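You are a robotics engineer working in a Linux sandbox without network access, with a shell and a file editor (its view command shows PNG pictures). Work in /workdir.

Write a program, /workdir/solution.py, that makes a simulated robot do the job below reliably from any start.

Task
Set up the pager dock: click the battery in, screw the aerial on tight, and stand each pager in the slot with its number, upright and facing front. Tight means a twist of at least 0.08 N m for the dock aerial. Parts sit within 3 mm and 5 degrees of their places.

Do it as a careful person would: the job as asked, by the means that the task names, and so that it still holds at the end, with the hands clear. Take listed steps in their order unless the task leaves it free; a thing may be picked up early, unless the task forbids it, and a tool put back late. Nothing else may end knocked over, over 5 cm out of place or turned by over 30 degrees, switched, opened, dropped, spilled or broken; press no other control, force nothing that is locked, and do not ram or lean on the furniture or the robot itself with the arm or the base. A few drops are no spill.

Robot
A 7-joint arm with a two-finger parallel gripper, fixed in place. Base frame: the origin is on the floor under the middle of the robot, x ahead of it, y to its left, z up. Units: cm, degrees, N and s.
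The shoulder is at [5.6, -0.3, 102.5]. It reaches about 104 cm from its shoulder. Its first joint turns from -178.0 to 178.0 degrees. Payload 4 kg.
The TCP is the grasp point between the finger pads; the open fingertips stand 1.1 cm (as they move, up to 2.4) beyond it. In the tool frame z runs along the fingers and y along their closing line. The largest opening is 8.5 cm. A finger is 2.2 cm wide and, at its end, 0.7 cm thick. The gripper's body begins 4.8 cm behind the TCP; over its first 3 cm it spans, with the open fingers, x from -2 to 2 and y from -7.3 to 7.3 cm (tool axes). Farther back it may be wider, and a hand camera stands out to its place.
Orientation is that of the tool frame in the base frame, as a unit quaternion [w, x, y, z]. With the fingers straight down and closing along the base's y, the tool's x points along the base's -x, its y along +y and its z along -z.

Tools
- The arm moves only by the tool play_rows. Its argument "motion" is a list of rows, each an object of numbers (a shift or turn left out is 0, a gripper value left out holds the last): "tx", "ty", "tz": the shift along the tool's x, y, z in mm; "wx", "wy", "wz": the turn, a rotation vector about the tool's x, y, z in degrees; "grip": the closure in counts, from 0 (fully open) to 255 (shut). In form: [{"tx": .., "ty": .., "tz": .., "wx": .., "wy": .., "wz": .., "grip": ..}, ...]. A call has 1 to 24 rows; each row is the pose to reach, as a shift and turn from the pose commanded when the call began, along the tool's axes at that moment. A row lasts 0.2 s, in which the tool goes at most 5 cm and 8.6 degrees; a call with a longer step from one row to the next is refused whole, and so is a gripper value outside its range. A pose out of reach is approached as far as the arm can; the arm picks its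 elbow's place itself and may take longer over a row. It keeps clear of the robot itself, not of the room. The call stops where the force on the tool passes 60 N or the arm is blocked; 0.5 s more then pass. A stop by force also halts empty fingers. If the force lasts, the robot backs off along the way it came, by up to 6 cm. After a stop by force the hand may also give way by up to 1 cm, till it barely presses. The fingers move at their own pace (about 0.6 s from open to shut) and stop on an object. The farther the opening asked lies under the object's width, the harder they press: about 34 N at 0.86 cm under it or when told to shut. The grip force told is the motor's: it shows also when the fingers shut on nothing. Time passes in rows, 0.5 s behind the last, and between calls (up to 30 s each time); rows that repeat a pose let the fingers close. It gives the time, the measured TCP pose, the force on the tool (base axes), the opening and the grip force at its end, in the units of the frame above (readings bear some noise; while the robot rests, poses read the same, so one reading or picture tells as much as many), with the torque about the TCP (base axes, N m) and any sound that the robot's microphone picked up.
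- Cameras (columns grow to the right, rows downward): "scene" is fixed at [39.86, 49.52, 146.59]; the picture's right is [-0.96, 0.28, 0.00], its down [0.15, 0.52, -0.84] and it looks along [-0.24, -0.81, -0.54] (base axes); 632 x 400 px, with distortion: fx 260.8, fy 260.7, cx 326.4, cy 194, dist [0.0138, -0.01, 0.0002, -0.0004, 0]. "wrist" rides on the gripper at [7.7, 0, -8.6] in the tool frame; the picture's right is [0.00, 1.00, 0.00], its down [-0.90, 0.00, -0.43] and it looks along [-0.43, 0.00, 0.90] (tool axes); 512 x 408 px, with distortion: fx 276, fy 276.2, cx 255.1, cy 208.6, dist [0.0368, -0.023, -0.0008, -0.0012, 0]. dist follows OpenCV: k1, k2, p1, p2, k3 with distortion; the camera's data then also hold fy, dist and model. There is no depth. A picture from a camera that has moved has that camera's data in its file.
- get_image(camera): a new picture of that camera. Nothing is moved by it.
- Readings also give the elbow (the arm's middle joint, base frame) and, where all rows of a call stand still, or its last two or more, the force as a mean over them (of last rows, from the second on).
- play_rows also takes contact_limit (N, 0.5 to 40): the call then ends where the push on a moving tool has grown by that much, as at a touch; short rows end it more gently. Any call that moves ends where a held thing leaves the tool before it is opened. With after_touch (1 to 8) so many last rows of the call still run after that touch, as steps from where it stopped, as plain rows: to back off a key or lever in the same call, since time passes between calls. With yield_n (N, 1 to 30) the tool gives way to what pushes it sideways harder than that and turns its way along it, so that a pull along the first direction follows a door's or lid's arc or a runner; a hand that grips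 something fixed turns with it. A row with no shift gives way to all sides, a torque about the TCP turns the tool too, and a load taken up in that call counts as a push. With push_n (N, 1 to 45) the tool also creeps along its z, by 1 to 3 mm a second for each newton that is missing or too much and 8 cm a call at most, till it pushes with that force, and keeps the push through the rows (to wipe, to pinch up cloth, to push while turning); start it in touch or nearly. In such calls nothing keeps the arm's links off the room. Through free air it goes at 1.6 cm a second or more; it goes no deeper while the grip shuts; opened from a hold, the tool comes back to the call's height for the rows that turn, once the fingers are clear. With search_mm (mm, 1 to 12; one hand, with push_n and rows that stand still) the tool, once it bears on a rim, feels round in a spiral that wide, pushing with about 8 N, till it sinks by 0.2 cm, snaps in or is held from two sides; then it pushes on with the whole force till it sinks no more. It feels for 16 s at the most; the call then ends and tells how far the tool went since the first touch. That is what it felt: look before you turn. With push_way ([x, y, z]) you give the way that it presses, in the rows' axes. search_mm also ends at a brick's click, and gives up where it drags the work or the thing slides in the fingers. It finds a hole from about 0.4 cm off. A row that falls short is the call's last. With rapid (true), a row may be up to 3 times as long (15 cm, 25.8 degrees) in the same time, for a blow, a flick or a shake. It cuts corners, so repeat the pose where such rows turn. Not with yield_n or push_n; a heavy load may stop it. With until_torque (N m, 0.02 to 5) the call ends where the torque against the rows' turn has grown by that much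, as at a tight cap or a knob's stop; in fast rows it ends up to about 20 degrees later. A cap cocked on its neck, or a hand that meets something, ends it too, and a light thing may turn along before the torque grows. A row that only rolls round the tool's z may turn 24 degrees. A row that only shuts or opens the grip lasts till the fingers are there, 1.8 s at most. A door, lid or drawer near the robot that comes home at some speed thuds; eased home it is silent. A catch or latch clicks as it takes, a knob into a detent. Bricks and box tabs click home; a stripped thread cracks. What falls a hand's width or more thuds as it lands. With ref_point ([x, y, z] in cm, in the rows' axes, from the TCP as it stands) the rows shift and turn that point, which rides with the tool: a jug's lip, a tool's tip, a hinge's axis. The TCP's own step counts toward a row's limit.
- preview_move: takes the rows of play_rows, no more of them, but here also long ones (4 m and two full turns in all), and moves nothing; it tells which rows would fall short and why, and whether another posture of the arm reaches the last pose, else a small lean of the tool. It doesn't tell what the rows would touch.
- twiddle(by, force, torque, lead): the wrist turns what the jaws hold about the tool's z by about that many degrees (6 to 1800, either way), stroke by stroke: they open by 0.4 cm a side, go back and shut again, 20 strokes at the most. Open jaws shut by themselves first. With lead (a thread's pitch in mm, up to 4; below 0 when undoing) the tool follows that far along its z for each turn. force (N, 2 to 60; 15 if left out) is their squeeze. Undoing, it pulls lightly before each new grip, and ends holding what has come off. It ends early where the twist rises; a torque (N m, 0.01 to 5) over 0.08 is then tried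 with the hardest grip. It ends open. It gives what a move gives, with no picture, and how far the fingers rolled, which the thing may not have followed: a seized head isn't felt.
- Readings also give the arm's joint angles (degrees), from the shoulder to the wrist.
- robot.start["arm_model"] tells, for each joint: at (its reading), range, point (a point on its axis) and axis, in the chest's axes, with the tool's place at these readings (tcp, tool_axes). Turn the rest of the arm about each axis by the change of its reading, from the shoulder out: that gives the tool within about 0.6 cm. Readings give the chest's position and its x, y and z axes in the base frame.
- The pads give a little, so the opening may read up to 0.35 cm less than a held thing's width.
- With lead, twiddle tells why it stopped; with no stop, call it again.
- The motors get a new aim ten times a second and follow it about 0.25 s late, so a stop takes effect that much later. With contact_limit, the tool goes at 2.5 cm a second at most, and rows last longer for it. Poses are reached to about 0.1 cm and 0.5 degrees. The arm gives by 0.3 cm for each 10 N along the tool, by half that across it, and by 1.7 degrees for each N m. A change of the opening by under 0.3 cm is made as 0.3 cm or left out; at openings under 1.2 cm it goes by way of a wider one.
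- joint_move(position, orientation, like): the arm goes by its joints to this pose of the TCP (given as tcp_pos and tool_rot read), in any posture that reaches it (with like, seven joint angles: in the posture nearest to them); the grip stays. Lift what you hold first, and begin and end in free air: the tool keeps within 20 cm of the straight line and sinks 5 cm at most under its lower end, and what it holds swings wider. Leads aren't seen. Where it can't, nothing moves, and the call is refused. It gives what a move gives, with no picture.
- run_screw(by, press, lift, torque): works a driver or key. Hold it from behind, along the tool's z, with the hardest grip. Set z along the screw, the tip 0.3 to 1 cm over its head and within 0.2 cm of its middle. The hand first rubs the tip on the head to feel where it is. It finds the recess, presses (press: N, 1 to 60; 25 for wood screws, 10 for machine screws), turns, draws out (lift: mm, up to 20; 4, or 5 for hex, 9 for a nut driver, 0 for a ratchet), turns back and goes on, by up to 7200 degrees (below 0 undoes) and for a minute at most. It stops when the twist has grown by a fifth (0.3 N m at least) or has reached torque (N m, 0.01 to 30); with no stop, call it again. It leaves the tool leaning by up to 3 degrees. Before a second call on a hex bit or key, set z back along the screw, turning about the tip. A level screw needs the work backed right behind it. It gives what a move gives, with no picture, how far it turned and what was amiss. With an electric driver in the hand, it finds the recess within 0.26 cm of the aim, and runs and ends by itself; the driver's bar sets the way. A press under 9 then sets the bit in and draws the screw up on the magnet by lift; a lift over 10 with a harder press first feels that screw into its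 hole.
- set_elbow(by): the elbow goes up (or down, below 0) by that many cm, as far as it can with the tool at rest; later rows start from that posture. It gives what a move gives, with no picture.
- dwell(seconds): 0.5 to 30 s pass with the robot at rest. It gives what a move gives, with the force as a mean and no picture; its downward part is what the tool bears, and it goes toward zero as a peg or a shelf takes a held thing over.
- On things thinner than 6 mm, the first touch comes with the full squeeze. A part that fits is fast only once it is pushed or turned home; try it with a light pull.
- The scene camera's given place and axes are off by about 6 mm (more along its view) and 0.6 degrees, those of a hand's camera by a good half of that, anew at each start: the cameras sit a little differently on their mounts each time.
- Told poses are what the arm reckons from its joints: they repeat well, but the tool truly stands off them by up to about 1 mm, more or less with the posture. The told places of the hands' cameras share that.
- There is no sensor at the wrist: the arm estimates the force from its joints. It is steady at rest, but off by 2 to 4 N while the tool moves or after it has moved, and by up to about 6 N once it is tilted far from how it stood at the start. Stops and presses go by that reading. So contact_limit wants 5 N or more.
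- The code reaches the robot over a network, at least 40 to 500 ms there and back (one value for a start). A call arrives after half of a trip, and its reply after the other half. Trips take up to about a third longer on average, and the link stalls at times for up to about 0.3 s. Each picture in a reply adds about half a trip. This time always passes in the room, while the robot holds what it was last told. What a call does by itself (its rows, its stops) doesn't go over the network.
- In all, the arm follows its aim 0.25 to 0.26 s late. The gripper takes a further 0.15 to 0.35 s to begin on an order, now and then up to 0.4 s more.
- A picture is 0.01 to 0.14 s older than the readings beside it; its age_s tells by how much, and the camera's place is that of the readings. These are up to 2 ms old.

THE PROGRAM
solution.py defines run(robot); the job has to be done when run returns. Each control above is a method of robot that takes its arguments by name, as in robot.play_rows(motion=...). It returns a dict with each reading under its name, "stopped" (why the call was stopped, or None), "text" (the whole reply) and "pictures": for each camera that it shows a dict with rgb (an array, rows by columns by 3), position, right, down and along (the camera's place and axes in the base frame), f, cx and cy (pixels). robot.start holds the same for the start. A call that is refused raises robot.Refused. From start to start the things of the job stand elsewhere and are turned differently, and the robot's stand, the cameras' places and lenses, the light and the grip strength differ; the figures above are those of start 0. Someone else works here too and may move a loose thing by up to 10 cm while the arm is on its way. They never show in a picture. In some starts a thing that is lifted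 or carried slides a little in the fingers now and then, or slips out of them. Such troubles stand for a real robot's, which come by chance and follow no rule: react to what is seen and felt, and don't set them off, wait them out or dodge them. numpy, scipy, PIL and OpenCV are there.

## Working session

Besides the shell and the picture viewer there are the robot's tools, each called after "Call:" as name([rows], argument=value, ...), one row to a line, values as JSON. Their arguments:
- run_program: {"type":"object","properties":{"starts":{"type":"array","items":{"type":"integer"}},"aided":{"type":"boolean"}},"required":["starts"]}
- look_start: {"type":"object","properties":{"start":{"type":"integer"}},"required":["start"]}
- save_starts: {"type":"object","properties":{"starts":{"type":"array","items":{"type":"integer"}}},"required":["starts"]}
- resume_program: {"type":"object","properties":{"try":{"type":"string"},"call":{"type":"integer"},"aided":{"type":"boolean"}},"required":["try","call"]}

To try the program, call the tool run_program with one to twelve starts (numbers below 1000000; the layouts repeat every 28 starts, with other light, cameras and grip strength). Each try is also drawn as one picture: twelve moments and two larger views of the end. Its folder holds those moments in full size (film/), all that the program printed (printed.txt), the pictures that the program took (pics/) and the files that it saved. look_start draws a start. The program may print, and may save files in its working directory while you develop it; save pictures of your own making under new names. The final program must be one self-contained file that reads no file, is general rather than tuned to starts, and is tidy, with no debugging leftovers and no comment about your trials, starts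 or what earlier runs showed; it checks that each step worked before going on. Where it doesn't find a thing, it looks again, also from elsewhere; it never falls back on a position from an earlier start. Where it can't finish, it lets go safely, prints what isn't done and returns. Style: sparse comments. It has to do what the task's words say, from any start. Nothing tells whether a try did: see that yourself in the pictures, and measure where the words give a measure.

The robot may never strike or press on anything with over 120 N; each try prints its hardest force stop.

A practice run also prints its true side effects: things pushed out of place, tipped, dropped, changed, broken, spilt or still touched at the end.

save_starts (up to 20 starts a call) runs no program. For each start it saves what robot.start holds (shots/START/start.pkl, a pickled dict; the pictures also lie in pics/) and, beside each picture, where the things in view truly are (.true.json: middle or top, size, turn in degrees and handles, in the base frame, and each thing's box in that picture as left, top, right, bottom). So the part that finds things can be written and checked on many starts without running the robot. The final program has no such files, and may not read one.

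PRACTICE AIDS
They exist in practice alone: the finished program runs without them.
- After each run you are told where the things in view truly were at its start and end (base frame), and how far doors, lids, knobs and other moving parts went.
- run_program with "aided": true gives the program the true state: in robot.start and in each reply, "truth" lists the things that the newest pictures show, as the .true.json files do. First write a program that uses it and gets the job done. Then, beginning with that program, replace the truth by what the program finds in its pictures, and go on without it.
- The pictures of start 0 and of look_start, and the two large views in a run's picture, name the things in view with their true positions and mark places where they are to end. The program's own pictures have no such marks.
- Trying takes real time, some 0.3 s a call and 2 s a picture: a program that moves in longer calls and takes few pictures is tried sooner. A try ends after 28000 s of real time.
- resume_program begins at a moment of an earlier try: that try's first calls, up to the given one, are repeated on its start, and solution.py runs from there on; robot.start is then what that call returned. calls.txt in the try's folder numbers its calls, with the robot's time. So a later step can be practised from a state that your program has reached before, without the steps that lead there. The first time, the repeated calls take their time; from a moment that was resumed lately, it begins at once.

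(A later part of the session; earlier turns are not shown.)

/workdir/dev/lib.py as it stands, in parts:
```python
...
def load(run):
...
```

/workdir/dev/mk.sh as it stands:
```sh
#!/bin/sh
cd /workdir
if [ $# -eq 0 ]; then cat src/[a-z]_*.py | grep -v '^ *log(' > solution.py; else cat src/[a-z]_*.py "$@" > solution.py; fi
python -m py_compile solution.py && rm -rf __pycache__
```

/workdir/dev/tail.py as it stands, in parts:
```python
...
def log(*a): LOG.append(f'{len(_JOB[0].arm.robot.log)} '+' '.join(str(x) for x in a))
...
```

Call:
run_program(starts=[122,150,178,206,234,262,290,152,179], aided=true)

```text
start 122: the program ran to its end; ended at 78 s after 38 calls; force stops 0; side effects: none; picture: runs/027_start122/film.png
truly, at the start (base frame, cm): number six pager middle [33.4, 54.2, 91.6], turned -80.0 degrees; number three pager middle [31.5, 45.8, 91.6], turned -110.0 degrees; number eight pager middle [32.3, 34.0, 91.6], turned -79.0 degrees; number one pager middle [31.2, 26.2, 91.6], turned -92.0 degrees; number four pager middle [30.9, 17.3, 91.6], turned -88.0 degrees; number seven pager middle [30.6, 9.9, 91.6], turned -86.0 degrees; number two pager middle [47.5, 44.9, 91.6], turned -91.0 degrees; number five pager middle [48.9, 11.0, 91.6], turned -93.0 degrees; dock battery middle [67.7, 17.4, 92.0], turned 93.0 degrees; dock aerial middle [45.1, 53.2, 94.4], turned -96.0 degrees; pager dock middle [50.5, 29.0, 93.1], turned -90.0 degrees
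truly, at the end (base frame, cm): number six pager middle [33.4, 54.2, 91.6], turned -80.0 degrees; number three pager middle [31.5, 45.8, 91.6], turned -110.0 degrees; number eight pager middle [32.3, 34.0, 91.6], turned -79.0 degrees; number one pager middle [31.2, 26.2, 91.6], turned -92.0 degrees; number four pager middle [30.9, 17.3, 91.6], turned -88.0 degrees; number seven pager middle [30.6, 9.9, 91.6], turned -86.0 degrees; number two pager middle [47.5, 44.9, 91.6], turned -91.0 degrees; number five pager middle [48.9, 11.0, 91.6], turned -93.0 degrees; dock battery middle [67.7, 17.4, 92.0], turned 93.0 degrees; dock aerial middle [45.1, 53.2, 94.4], turned -96.0 degrees; pager dock middle [50.5, 29.0, 93.1], turned -90.0 degrees; water bottle middle [57.5, 45.0, 101.5], turned -90.0 degrees; rubber stamp middle [66.0, 33.0, 94.8], turned -90.0 degrees
truly, parts that move: microwave door turns from 0 (shut) to 100 (open) degrees: 0 at the start, 0 to 0 on the way, 0 at the end; power slider slides from 0 (shut) to 12 (open) mm: 12 at the start, 12 to 12 on the way, 12 at the end; print key slides from 0 (shut) to 2 (open) mm: -0 at the start, -0 to -0 on the way, -0 at the end
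survey ok 10 75.8
Not done: battery, aerial, pager 1, pager 2, pager 3, pager 4, pager 5, pager 6, pager 7, pager 8.
cpu 11

start 150: the program ran to its end; ended at 67 s after 32 calls; force stops 0; side effects: none; picture: runs/027_start150/film.png
truly, at the start (base frame, cm): number six pager middle [33.4, 54.2, 91.6], turned -80.0 degrees; number three pager middle [31.5, 45.8, 91.6], turned -110.0 degrees; number eight pager middle [32.3, 34.0, 91.6], turned -79.0 degrees; number one pager middle [31.2, 26.2, 91.6], turned -92.0 degrees; number four pager middle [30.9, 17.3, 91.6], turned -88.0 degrees; number seven pager middle [30.6, 9.9, 91.6], turned -86.0 degrees; number two pager middle [47.5, 44.9, 91.6], turned -91.0 degrees; number five pager middle [48.9, 11.0, 91.6], turned -93.0 degrees; dock battery middle [67.7, 17.4, 92.0], turned 93.0 degrees; dock aerial middle [45.1, 53.2, 94.4], turned -96.0 degrees; microwave door middle [55.8, -20.4, 99.1], turned to 0.0 degrees (shut 0.0, open 100.0); pager dock middle [50.5, 29.0, 93.1], turned -90.0 degrees
truly, at the end (base frame, cm): number six pager middle [33.4, 54.2, 91.6], turned -80.0 degrees; number three pager middle [31.5, 45.8, 91.6], turned -110.0 degrees; number eight pager middle [32.3, 34.0, 91.6], turned -79.0 degrees; number one pager middle [31.2, 26.2, 91.6], turned -92.0 degrees; number four pager middle [30.9, 17.3, 91.6], turned -88.0 degrees; number seven pager middle [30.6, 9.9, 91.6], turned -86.0 degrees; number two pager middle [47.5, 44.9, 91.6], turned -91.0 degrees; number five pager middle [48.9, 11.0, 91.6], turned -93.0 degrees; dock battery middle [67.7, 17.4, 92.0], turned 93.0 degrees; dock aerial middle [45.1, 53.2, 94.4], turned -96.0 degrees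; pager dock middle [50.5, 29.0, 93.1], turned -90.0 degrees; lid middle [57.5, 45.0, 111.9], turned -90.0 degrees; water bottle middle [57.5, 45.0, 101.5], turned -90.0 degrees; rubber stamp middle [66.0, 33.0, 94.8], turned -90.0 degrees; lid middle [57.7, 56.0, 102.5], turned -90.0 degrees; takeaway cup middle [57.5, 56.0, 96.5], turned -90.0 degrees
truly, parts that move: microwave door turns from 0 (shut) to 100 (open) degrees: 0 at the start, 0 to 0 on the way, 0 at the end; power slider slides from 0 (shut) to 12 (open) mm: 12 at the start, 12 to 12 on the way, 12 at the end; print key slides from 0 (shut) to 2 (open) mm: -0 at the start, -0 to -0 on the way, -0 at the end
survey ok 10 62.4
Not done: battery, aerial, pager 1, pager 2, pager 3, pager 4, pager 5, pager 6, pager 7, pager 8.
cpu 10

start 178: the program ran to its end; ended at 79 s after 38 calls; force stops 0; side effects: none; picture: runs/027_start178/film.png
truly, at the start (base frame, cm): number six pager middle [33.4, 54.2, 91.6], turned -80.0 degrees; number three pager middle [31.4, 45.8, 91.6], turned -110.0 degrees; number eight pager middle [32.2, 34.0, 91.6], turned -79.0 degrees; number one pager middle [31.2, 26.2, 91.6], turned -92.0 degrees; number four pager middle [30.9, 17.3, 91.6], turned -88.0 degrees; number seven pager middle [30.6, 9.9, 91.6], turned -86.0 degrees; number two pager middle [47.5, 45.0, 91.6], turned -91.0 degrees; number five pager middle [48.9, 11.0, 91.6], turned -93.0 degrees; dock battery middle [67.7, 17.4, 92.0], turned 93.0 degrees; dock aerial middle [45.1, 53.2, 94.4], turned -96.0 degrees; microwave door middle [55.8, -20.4, 99.1], turned to 0.0 degrees (shut 0.0, open 100.0); pager dock middle [50.5, 29.0, 93.1], turned -90.0 degrees
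truly, at the end (base frame, cm): number six pager middle [33.4, 54.2, 91.6], turned -80.0 degrees; number three pager middle [31.4, 45.8, 91.6], turned -110.0 degrees; number eight pager middle [32.2, 34.0, 91.6], turned -79.0 degrees; number one pager middle [31.2, 26.2, 91.6], turned -92.0 degrees; number four pager middle [30.9, 17.3, 91.6], turned -88.0 degrees; number seven pager middle [30.6, 9.9, 91.6], turned -86.0 degrees; number two pager middle [47.5, 45.0, 91.6], turned -91.0 degrees; number five pager middle [48.9, 11.0, 91.6], turned -93.0 degrees; dock battery middle [67.7, 17.4, 92.0], turned 93.0 degrees; dock aerial middle [45.1, 53.2, 94.4], turned -96.0 degrees; pager dock middle [50.5, 29.0, 93.1], turned -90.0 degrees; lid middle [57.5, 45.0, 111.9], turned -90.0 degrees; water bottle middle [57.5, 45.0, 101.5], turned -90.0 degrees; rubber stamp middle [66.0, 33.0, 94.8], turned -90.0 degrees; lid middle [57.6, 56.0, 102.5], turned -90.0 degrees
truly, parts that move: microwave door turns from 0 (shut) to 100 (open) degrees: 0 at the start, 0 to 0 on the way, 0 at the end; power slider slides from 0 (shut) to 12 (open) mm: 12 at the start, 12 to 12 on the way, 12 at the end; print key slides from 0 (shut) to 2 (open) mm: -0 at the start, -0 to -0 on the way, -0 at the end
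survey ok 10 76.9
Not done: battery, aerial, pager 1, pager 2, pager 3, pager 4, pager 5, pager 6, pager 7, pager 8.
cpu 11

start 206: the program ran to its end; ended at 70 s after 32 calls; force stops 0; side effects: none; picture: runs/027_start206/film.png
truly, at the start (base frame, cm): number six pager middle [33.4, 54.2, 91.6], turned -80.0 degrees; number three pager middle [31.4, 45.8, 91.6], turned -110.0 degrees; number eight pager middle [32.2, 34.0, 91.6], turned -79.0 degrees; number one pager middle [31.2, 26.2, 91.6], turned -92.0 degrees; number four pager middle [30.9, 17.3, 91.6], turned -88.0 degrees; number seven pager middle [30.6, 9.9, 91.6], turned -86.0 degrees; number two pager middle [47.5, 45.0, 91.6], turned -91.0 degrees; number five pager middle [48.9, 11.0, 91.6], turned -93.0 degrees; dock battery middle [67.7, 17.4, 92.0], turned 93.0 degrees; dock aerial middle [45.1, 53.2, 94.4], turned -96.0 degrees; pager dock middle [50.5, 29.0, 93.1], turned -90.0 degrees
truly, at the end (base frame, cm): number six pager middle [33.4, 54.2, 91.6], turned -80.0 degrees; number three pager middle [31.4, 45.8, 91.6], turned -110.0 degrees; number eight pager middle [32.2, 34.0, 91.6], turned -79.0 degrees; number one pager middle [31.2, 26.2, 91.6], turned -92.0 degrees; number four pager middle [30.9, 17.3, 91.6], turned -88.0 degrees; number seven pager middle [30.6, 9.9, 91.6], turned -86.0 degrees; number two pager middle [47.5, 45.0, 91.6], turned -91.0 degrees; number five pager middle [48.9, 11.0, 91.6], turned -93.0 degrees; dock battery middle [67.7, 17.4, 92.0], turned 93.0 degrees; dock aerial middle [45.1, 53.2, 94.4], turned -96.0 degrees; pager dock middle [50.5, 29.0, 93.1], turned -90.0 degrees; lid middle [57.5, 45.0, 111.9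], turned -90.0 degrees; water bottle middle [57.5, 45.0, 101.5], turned -90.0 degrees; rubber stamp middle [66.0, 33.0, 94.8], turned -90.0 degrees; lid middle [57.6, 56.0, 102.5], turned -90.0 degrees; takeaway cup middle [57.5, 56.0, 96.5], turned -90.0 degrees
truly, parts that move: microwave door turns from 0 (shut) to 100 (open) degrees: 0 at the start, 0 to 0 on the way, 0 at the end; power slider slides from 0 (shut) to 12 (open) mm: 12 at the start, 12 to 12 on the way, 12 at the end; print key slides from 0 (shut) to 2 (open) mm: -0 at the start, -0 to -0 on the way, -0 at the end
survey ok 10 64.5
Not done: battery, aerial, pager 1, pager 2, pager 3, pager 4, pager 5, pager 6, pager 7, pager 8.
cpu 10

start 234: the program ran to its end; ended at 68 s after 32 calls; force stops 0; side effects: none; picture: runs/027_start234/film.png
truly, at the start (base frame, cm): number six pager middle [33.4, 54.2, 91.6], turned -80.0 degrees; number three pager middle [31.5, 45.8, 91.6], turned -110.0 degrees; number eight pager middle [32.3, 34.0, 91.6], turned -79.0 degrees; number one pager middle [31.2, 26.2, 91.6], turned -92.0 degrees; number four pager middle [30.9, 17.3, 91.6], turned -88.0 degrees; number seven pager middle [30.6, 9.9, 91.6], turned -86.0 degrees; number two pager middle [47.5, 44.9, 91.6], turned -91.0 degrees; number five pager middle [48.9, 11.0, 91.6], turned -93.0 degrees; dock battery middle [67.7, 17.4, 92.0], turned 93.0 degrees; dock aerial middle [45.1, 53.2, 94.4], turned -96.0 degrees
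truly, at the end (base frame, cm): number six pager middle [33.4, 54.2, 91.6], turned -80.0 degrees; number three pager middle [31.5, 45.8, 91.6], turned -110.0 degrees; number eight pager middle [32.3, 34.0, 91.6], turned -79.0 degrees; number one pager middle [31.2, 26.2, 91.6], turned -92.0 degrees; number four pager middle [30.9, 17.3, 91.6], turned -88.0 degrees; number seven pager middle [30.6, 9.9, 91.6], turned -86.0 degrees; number two pager middle [47.5, 44.9, 91.6], turned -91.0 degrees; number five pager middle [48.9, 11.0, 91.6], turned -93.0 degrees; dock battery middle [67.7, 17.4, 92.0], turned 93.0 degrees; dock aerial middle [45.1, 53.2, 94.4], turned -96.0 degrees; pager dock middle [50.5, 29.0, 93.1], turned -90.0 degrees; lid middle [57.5, 45.0, 111.9], turned -90.0 degrees; water bottle middle [57.5, 45.0, 101.5], turned -90.0 degrees; rubber stamp middle [66.0, 33.0, 94.8], turned -90.0 degrees; lid middle [57.7, 56.0, 102.5], turned -90.0 degrees; takeaway cup middle [57.5, 56.0, 96.5], turned -90.0 degrees
truly, parts that move: power slider slides from 0 (shut) to 12 (open) mm: 12 at the start, 12 to 12 on the way, 12 at the end; print key slides from 0 (shut) to 2 (open) mm: -0 at the start, -0 to -0 on the way, -0 at the end; microwave door turns from 0 (shut) to 100 (open) degrees: 0 at the start, 0 to 0 on the way, 0 at the end
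survey ok 10 63.2
Not done: battery, aerial, pager 1, pager 2, pager 3, pager 4, pager 5, pager 6, pager 7, pager 8.
cpu 11

start 262: the program ran to its end; ended at 67 s after 32 calls; force stops 0; side effects: none; picture: runs/027_start262/film.png
truly, at the start (base frame, cm): number six pager middle [33.4, 54.2, 91.6], turned -80.0 degrees; number three pager middle [31.5, 45.8, 91.6], turned -110.0 degrees; number eight pager middle [32.3, 34.0, 91.6], turned -79.0 degrees; number one pager middle [31.2, 26.2, 91.6], turned -92.0 degrees; number four pager middle [30.9, 17.3, 91.6], turned -88.0 degrees; number seven pager middle [30.6, 9.9, 91.6], turned -86.0 degrees; number two pager middle [47.5, 44.9, 91.6], turned -91.0 degrees; number five pager middle [48.9, 11.0, 91.6], turned -93.0 degrees; dock battery middle [67.7, 17.4, 92.0], turned 93.0 degrees; dock aerial middle [45.1, 53.2, 94.4], turned -96.0 degrees; microwave door middle [55.8, -20.4, 99.1], turned to 0.0 degrees (shut 0.0, open 100.0); pager dock middle [50.5, 29.0, 93.1], turned -90.0 degrees; print key middle [80.8, 12.4, 102.2], slid to -0.0 (shut 0.0, open 0.2); rubber stamp middle [66.0, 33.0, 94.8], turned -90.0 degrees; power slider middle [80.8, 19.0, 102.6], slid to 1.2 (shut 0.0, open 1.2); lid middle [57.5, 45.0, 111.9], turned -90.0 degrees
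truly, at the end (base frame, cm): number six pager middle [33.4, 54.2, 91.6], turned -80.0 degrees; number three pager middle [31.5, 45.8, 91.6], turned -110.0 degrees; number eight pager middle [32.3, 34.0, 91.6], turned -79.0 degrees; number one pager middle [31.2, 26.2, 91.6], turned -92.0 degrees; number four pager middle [30.9, 17.3, 91.6], turned -88.0 degrees; number seven pager middle [30.6, 9.9, 91.6], turned -86.0 degrees; number two pager middle [47.5, 44.9, 91.6], turned -91.0 degrees; number five pager middle [48.9, 11.0, 91.6], turned -93.0 degrees; dock battery middle [67.7, 17.4, 92.0], turned 93.0 degrees; dock aerial middle [45.1, 53.2, 94.4], turned -96.0 degrees; pager dock middle [50.5, 29.0, 93.1], turned -90.0 degrees; lid middle [57.5, 45.0, 111.9], turned -90.0 degrees; water bottle middle [57.5, 45.0, 101.5], turned -90.0 degrees; rubber stamp middle [66.0, 33.0, 94.8], turned -90.0 degrees; lid middle [57.7, 56.0, 102.5], turned -90.0 degrees; takeaway cup middle [57.5, 56.0, 96.5], turned -90.0 degrees
truly, parts that move: microwave door turns from 0 (shut) to 100 (open) degrees: 0 at the start, 0 to 0 on the way, 0 at the end; print key slides from 0 (shut) to 2 (open) mm: -0 at the start, -0 to -0 on the way, -0 at the end; power slider slides from 0 (shut) to 12 (open) mm: 12 at the start, 12 to 12 on the way, 12 at the end
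survey ok 10 62.6
Not done: battery, aerial, pager 1, pager 2, pager 3, pager 4, pager 5, pager 6, pager 7, pager 8.
cpu 10

start 290: the program ran to its end; ended at 67 s after 31 calls; force stops 0; side effects: none; picture: runs/027_start290/film.png
truly, at the start (base frame, cm): number six pager middle [33.4, 54.2, 91.6], turned -80.0 degrees; number three pager middle [31.5, 45.8, 91.6], turned -110.0 degrees; number eight pager middle [32.3, 34.0, 91.6], turned -79.0 degrees; number one pager middle [31.2, 26.2, 91.6], turned -92.0 degrees; number four pager middle [30.9, 17.3, 91.6], turned -88.0 degrees; number seven pager middle [30.6, 9.9, 91.6], turned -86.0 degrees; number two pager middle [47.5, 44.9, 91.6], turned -91.0 degrees; number five pager middle [48.9, 11.0, 91.6], turned -93.0 degrees; dock battery middle [67.7, 17.4, 92.0], turned 93.0 degrees; dock aerial middle [45.1, 53.2, 94.4], turned -96.0 degrees
truly, at the end (base frame, cm): number six pager middle [33.4, 54.2, 91.6], turned -80.0 degrees; number three pager middle [31.5, 45.8, 91.6], turned -110.0 degrees; number eight pager middle [32.3, 34.0, 91.6], turned -79.0 degrees; number one pager middle [31.2, 26.2, 91.6], turned -92.0 degrees; number four pager middle [30.9, 17.3, 91.6], turned -88.0 degrees; number seven pager middle [30.6, 9.9, 91.6], turned -86.0 degrees; number two pager middle [47.5, 44.9, 91.6], turned -91.0 degrees; number five pager middle [48.9, 11.0, 91.6], turned -93.0 degrees; dock battery middle [67.7, 17.4, 92.0], turned 93.0 degrees; dock aerial middle [45.1, 53.2, 94.4], turned -96.0 degrees; pager dock middle [50.5, 29.0, 93.1], turned -90.0 degrees; lid middle [57.5, 45.0, 111.9], turned -90.0 degrees; water bottle middle [57.5, 45.0,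 101.5], turned -90.0 degrees; rubber stamp middle [66.0, 33.0, 94.8], turned -90.0 degrees; lid middle [57.7, 56.0, 102.5], turned -90.0 degrees; takeaway cup middle [57.5, 56.0, 96.5], turned -90.0 degrees
truly, parts that move: power slider slides from 0 (shut) to 12 (open) mm: 12 at the start, 12 to 12 on the way, 12 at the end; print key slides from 0 (shut) to 2 (open) mm: -0 at the start, -0 to -0 on the way, -0 at the end; microwave door turns from 0 (shut) to 100 (open) degrees: 0 at the start, 0 to 0 on the way, 0 at the end
survey ok 10 62.1
Not done: battery, aerial, pager 1, pager 2, pager 3, pager 4, pager 5, pager 6, pager 7, pager 8.
cpu 10

start 152: the program ran to its end; ended at 59 s after 35 calls; force stops 0; side effects: none; picture: runs/027_start152/film.png
truly, at the start (base frame, cm): number six pager middle [56.0, -11.6, 91.6], turned -146.0 degrees; number three pager middle [39.9, -13.6, 91.6], turned -121.0 degrees; number eight pager middle [33.9, -18.0, 91.6], turned -136.0 degrees; number one pager middle [28.4, -25.6, 91.6], turned -147.0 degrees; number four pager middle [20.6, -30.3, 91.6], turned -129.0 degrees; number seven pager middle [16.2, -38.5, 91.6], turned -124.0 degrees; number two pager middle [50.4, -23.2, 91.6], turned -141.0 degrees; number five pager middle [26.5, -46.8, 91.6], turned -127.0 degrees; dock battery middle [40.0, -53.8, 92.0], turned 76.0 degrees; dock aerial middle [46.5, -11.2, 94.4], turned -146.0 degrees; lid middle [58.3, -30.0, 111.9], turned -135.0 degrees; lid middle [66.2, -22.4, 102.5], turned -135.0 degrees; water bottle middle [58.3, -30.0, 101.5], turned -135.0 degrees; takeaway cup middle [66.1, -22.3, 96.5], turned -135.0 degrees; pager dock middle [42.1, -36.4, 93.1],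 turned -135.0 degrees; taped box of rice middle [76.7, -11.7, 93.4], turned -132.0 degrees
truly, at the end (base frame, cm): number six pager middle [56.0, -11.6, 91.6], turned -146.0 degrees; number three pager middle [39.9, -13.6, 91.6], turned -121.0 degrees; number eight pager middle [33.9, -18.0, 91.6], turned -136.0 degrees; number one pager middle [28.4, -25.6, 91.6], turned -147.0 degrees; number four pager middle [20.6, -30.3, 91.6], turned -129.0 degrees; number seven pager middle [16.2, -38.5, 91.6], turned -124.0 degrees; number two pager middle [50.4, -23.2, 91.6], turned -141.0 degrees; number five pager middle [26.5, -46.8, 91.6], turned -127.0 degrees; dock battery middle [40.0, -53.8, 92.0], turned 76.0 degrees; dock aerial middle [46.5, -11.2, 94.4], turned -146.0 degrees; pager dock middle [42.1, -36.4, 93.1], turned -135.0 degrees; lid middle [58.3, -30.0, 111.9], turned -135.0 degrees; water bottle middle [58.3, -30.0, 101.5], turned -135.0 degrees; rubber stamp middle [55.9, -44.5, 94.8], turned -135.0 degrees; lid middle [66.2, -22.4, 102.5], turned -135.0 degrees; takeaway cup middle [66.1, -22.3, 96.5], turned -135.0 degrees
truly, parts that move: power slider slides from 0 (shut) to 12 (open) mm: 12 at the start, 12 to 12 on the way, 12 at the end; print key slides from 0 (shut) to 2 (open) mm: -0 at the start, -0 to -0 on the way, -0 at the end; microwave door turns from 0 (shut) to 100 (open) degrees: 0 at the start, 0 to 0 on the way, 0 at the end
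survey ok 10 54.8
Not done: battery, aerial, pager 1, pager 2, pager 3, pager 4, pager 5, pager 6, pager 7, pager 8.
cpu 11

start 179: the program ran to its end; ended at 68 s after 33 calls; force stops 0; side effects: none; picture: runs/027_start179/film.png
truly, at the start (base frame, cm): number six pager middle [55.6, -0.5, 91.6], turned -161.0 degrees; number three pager middle [45.4, -7.4, 91.6], turned -156.0 degrees; number eight pager middle [39.3, -12.4, 91.6], turned -130.0 degrees; number one pager middle [32.8, -18.0, 91.6], turned -136.0 degrees; number four pager middle [29.0, -25.2, 91.6], turned -134.0 degrees; number seven pager middle [23.3, -30.1, 91.6], turned -128.0 degrees; number two pager middle [55.0, -14.3, 91.6], turned -142.0 degrees; number five pager middle [32.6, -37.5, 91.6], turned -138.0 degrees; dock battery middle [40.9, -43.4, 92.0], turned -120.0 degrees; dock aerial middle [65.2, -11.0, 94.4], turned -153.0 degrees; lid middle [65.4, -23.0, 111.9], turned -135.0 degrees
truly, at the end (base frame, cm): number six pager middle [55.6, -0.5, 91.6], turned -161.0 degrees; number three pager middle [45.4, -7.4, 91.6], turned -156.0 degrees; number eight pager middle [39.3, -12.4, 91.6], turned -130.0 degrees; number one pager middle [32.8, -18.0, 91.6], turned -136.0 degrees; number four pager middle [29.0, -25.2, 91.6], turned -134.0 degrees; number seven pager middle [23.3, -30.1, 91.6], turned -128.0 degrees; number two pager middle [55.0, -14.3, 91.6], turned -142.0 degrees; number five pager middle [32.6, -37.5, 91.6], turned -138.0 degrees; dock battery middle [40.9, -43.4, 92.0], turned -120.0 degrees; dock aerial middle [65.2, -11.0, 94.4], turned -153.0 degrees; pager dock middle [49.1, -29.3, 93.1], turned -135.0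 degrees; lid middle [65.4, -23.0, 111.9], turned -135.0 degrees; water bottle middle [65.4, -23.0, 101.5], turned -135.0 degrees; rubber stamp middle [62.9, -37.5, 94.8], turned -135.0 degrees; lid middle [73.3, -15.3, 102.5], turned -135.0 degrees; takeaway cup middle [73.2, -15.2, 96.5], turned -135.0 degrees
truly, parts that move: power slider slides from 0 (shut) to 12 (open) mm: 12 at the start, 12 to 12 on the way, 12 at the end; print key slides from 0 (shut) to 2 (open) mm: -0 at the start, -0 to -0 on the way, -0 at the end; microwave door turns from 0 (shut) to 100 (open) degrees: 0 at the start, 0 to 0 on the way, 0 at the end
survey ok 10 63.7
Not done: battery, aerial, pager 1, pager 2, pager 3, pager 4, pager 5, pager 6, pager 7, pager 8.
cpu 11
```

```bash
cd /workdir; python - <<'E'
import pickle,glob,numpy as np
for d in sorted(glob.glob('runs/027*/log.pkl')):
    st,L=pickle.load(open(d,'rb'))
    print(d.split('/')[1], np.int32(st['joint angles']))
    for i,(n,a,r,stack,s) in enumerate(L):
        if i<3 or r.get('stopped') or 'refused' in r:
            print('   ',i+1,n,stack[2:],r.get('stopped'),r.get('refused'),r.get('tcp_pos'),r.get('joint angles'))
E
```

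```text
027_start122 [80  6  0 83  0 90 99]
    1 joint_move ['find_dock', 'travel', '<genexpr>', 'by_joints', 'swing_to'] None None [34.05, 31.63, 126.58] [49.0, -8.1, 1.0, 83.8, -0.5, 69.3, 1.3]
    2 get_image ['find_dock', 'look'] None None None None
    3 play_rows ['sweep', 'travel', '<genexpr>', 'by_joints', 'follow', 'glide'] None None [34.19, 31.76, 126.56] [49.0, -7.9, 1.0, 83.6, -0.4, 69.3, 1.3]
027_start150 [113 -30  67  86  29 104 138]
    1 joint_move ['find_dock', 'travel', '<genexpr>', 'by_joints', 'swing_to'] None None [43.24, 20.54, 127.13] [30.2, -7.7, 1.5, 82.4, -0.1, 70.2, 0.3]
    2 get_image ['find_dock', 'look'] None None None None
    3 play_rows ['sweep', 'travel', '<genexpr>', 'by_joints', 'follow', 'glide'] None None [43.21, 20.54, 127.15] [30.2, -7.7, 1.5, 82.4, -0.1, 70.2, 0.3]
027_start152 [-134  -30  -86   78  -31  101 -138]
    1 joint_move ['find_dock', 'travel', '<genexpr>', 'by_joints', 'swing_to'] None None [44.22, -16.13, 125.77] [-24.6, -9.4, -1.1, 86.4, -0.5, 68.0, 0.1]
    2 get_image ['find_dock', 'look'] None None None None
    3 play_rows ['find_dock', 'travel', '<genexpr>', 'by_joints', 'follow', 'glide'] None None [44.3, -16.06, 125.77] [-24.6, -9.4, -1.3, 86.3, -0.4, 68.0, -0.2]
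027_start178 [106 -29  67  81  28 108 148]
    1 joint_move ['find_dock', 'travel', '<genexpr>', 'by_joints', 'swing_to'] None None [45.24, 16.36, 126.21] [25.5, -8.1, 2.4, 84.5, 0.7, 68.5, -0.5]
    2 get_image ['find_dock', 'look'] None None None None
    3 play_rows ['sweep', 'travel', '<genexpr>', 'by_joints', 'follow', 'glide'] None None [45.35, 16.32, 126.19] [21.2, -7.8, -0.9, 84.3, -0.3, 68.5, 0.5]
027_start179 [118 -20  75  87  19  97 138]
    1 joint_move ['find_dock', 'travel', '<genexpr>', 'by_joints', 'swing_to'] None None [47.55, -8.43, 127.15] [-9.4, -7.8, 1.7, 82.5, 0.6, 70.3, -0.8]
    2 get_image ['find_dock', 'look'] None None None None
    3 play_rows ['find_dock', 'travel', '<genexpr>', 'by_joints', 'follow', 'glide'] None None [47.55, -8.41, 127.13] [-9.4, -7.8, 1.7, 82.5, 0.6, 70.3, -0.8]
027_start206 [ 79   6   0  83   0  89 100]
    1 joint_move ['find_dock', 'travel', '<genexpr>', 'by_joints', 'swing_to'] None None [34.32, 31.42, 126.11] [48.5, -8.3, 0.8, 84.8, -0.3, 68.4, 0.9]
    2 get_image ['find_dock', 'look'] None None None None
    3 play_rows ['sweep', 'travel', '<genexpr>', 'by_joints', 'follow', 'glide'] None None [34.31, 31.43, 126.1] [48.5, -8.3, 0.8, 84.8, -0.3, 68.4, 0.9]
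027_start234 [84  7 -2 82  0 90 93]
    1 joint_move ['find_dock', 'travel', '<genexpr>', 'by_joints', 'swing_to'] None None [32.1, 33.29, 126.48] [52.0, -8.1, 0.8, 83.9, -0.9, 69.3, 1.6]
    2 get_image ['find_dock', 'look'] None None None None
    3 play_rows ['sweep', 'travel', '<genexpr>', 'by_joints', 'follow', 'glide'] None None [32.21, 33.39, 126.44] [52.0, -7.9, 0.9, 83.7, -0.9, 69.3, 1.7]
027_start262 [-39  20 -68  78  19  93 153]
    1 joint_move ['find_dock', 'travel', '<genexpr>', 'by_joints', 'swing_to'] None None [42.57, 19.53, 126.71] [25.1, -9.1, -1.9, 84.3, -1.1, 69.7, 1.4]
    2 get_image ['find_dock', 'look'] None None None None
    3 play_rows ['sweep', 'travel', '<genexpr>', 'by_joints', 'follow', 'glide'] None None [42.58, 19.42, 126.78] [25.0, -9.1, -1.7, 84.2, -1.2, 69.9, 1.7]
027_start290 [90  8  0 72  0 99 89]
    1 joint_move ['find_dock', 'travel', '<genexpr>', 'by_joints', 'swing_to'] None None [30.76, 34.25, 126.37] [55.3, -8.4, 1.7, 84.5, -0.6, 68.6, 1.2]
    2 get_image ['find_dock', 'look'] None None None None
    3 joint_move ['sweep', 'travel', '<genexpr>', 'by_joints', 'swing_to'] None None [40.71, 49.05, 123.28] [67.0, 38.7, 3.7, 20.8, 21.3, 107.6, -55.3]
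```

```bash
cd /workdir; dev/mk.sh dev/tail.py; cp -r src dev/src_028
```

```text
(no output)
```

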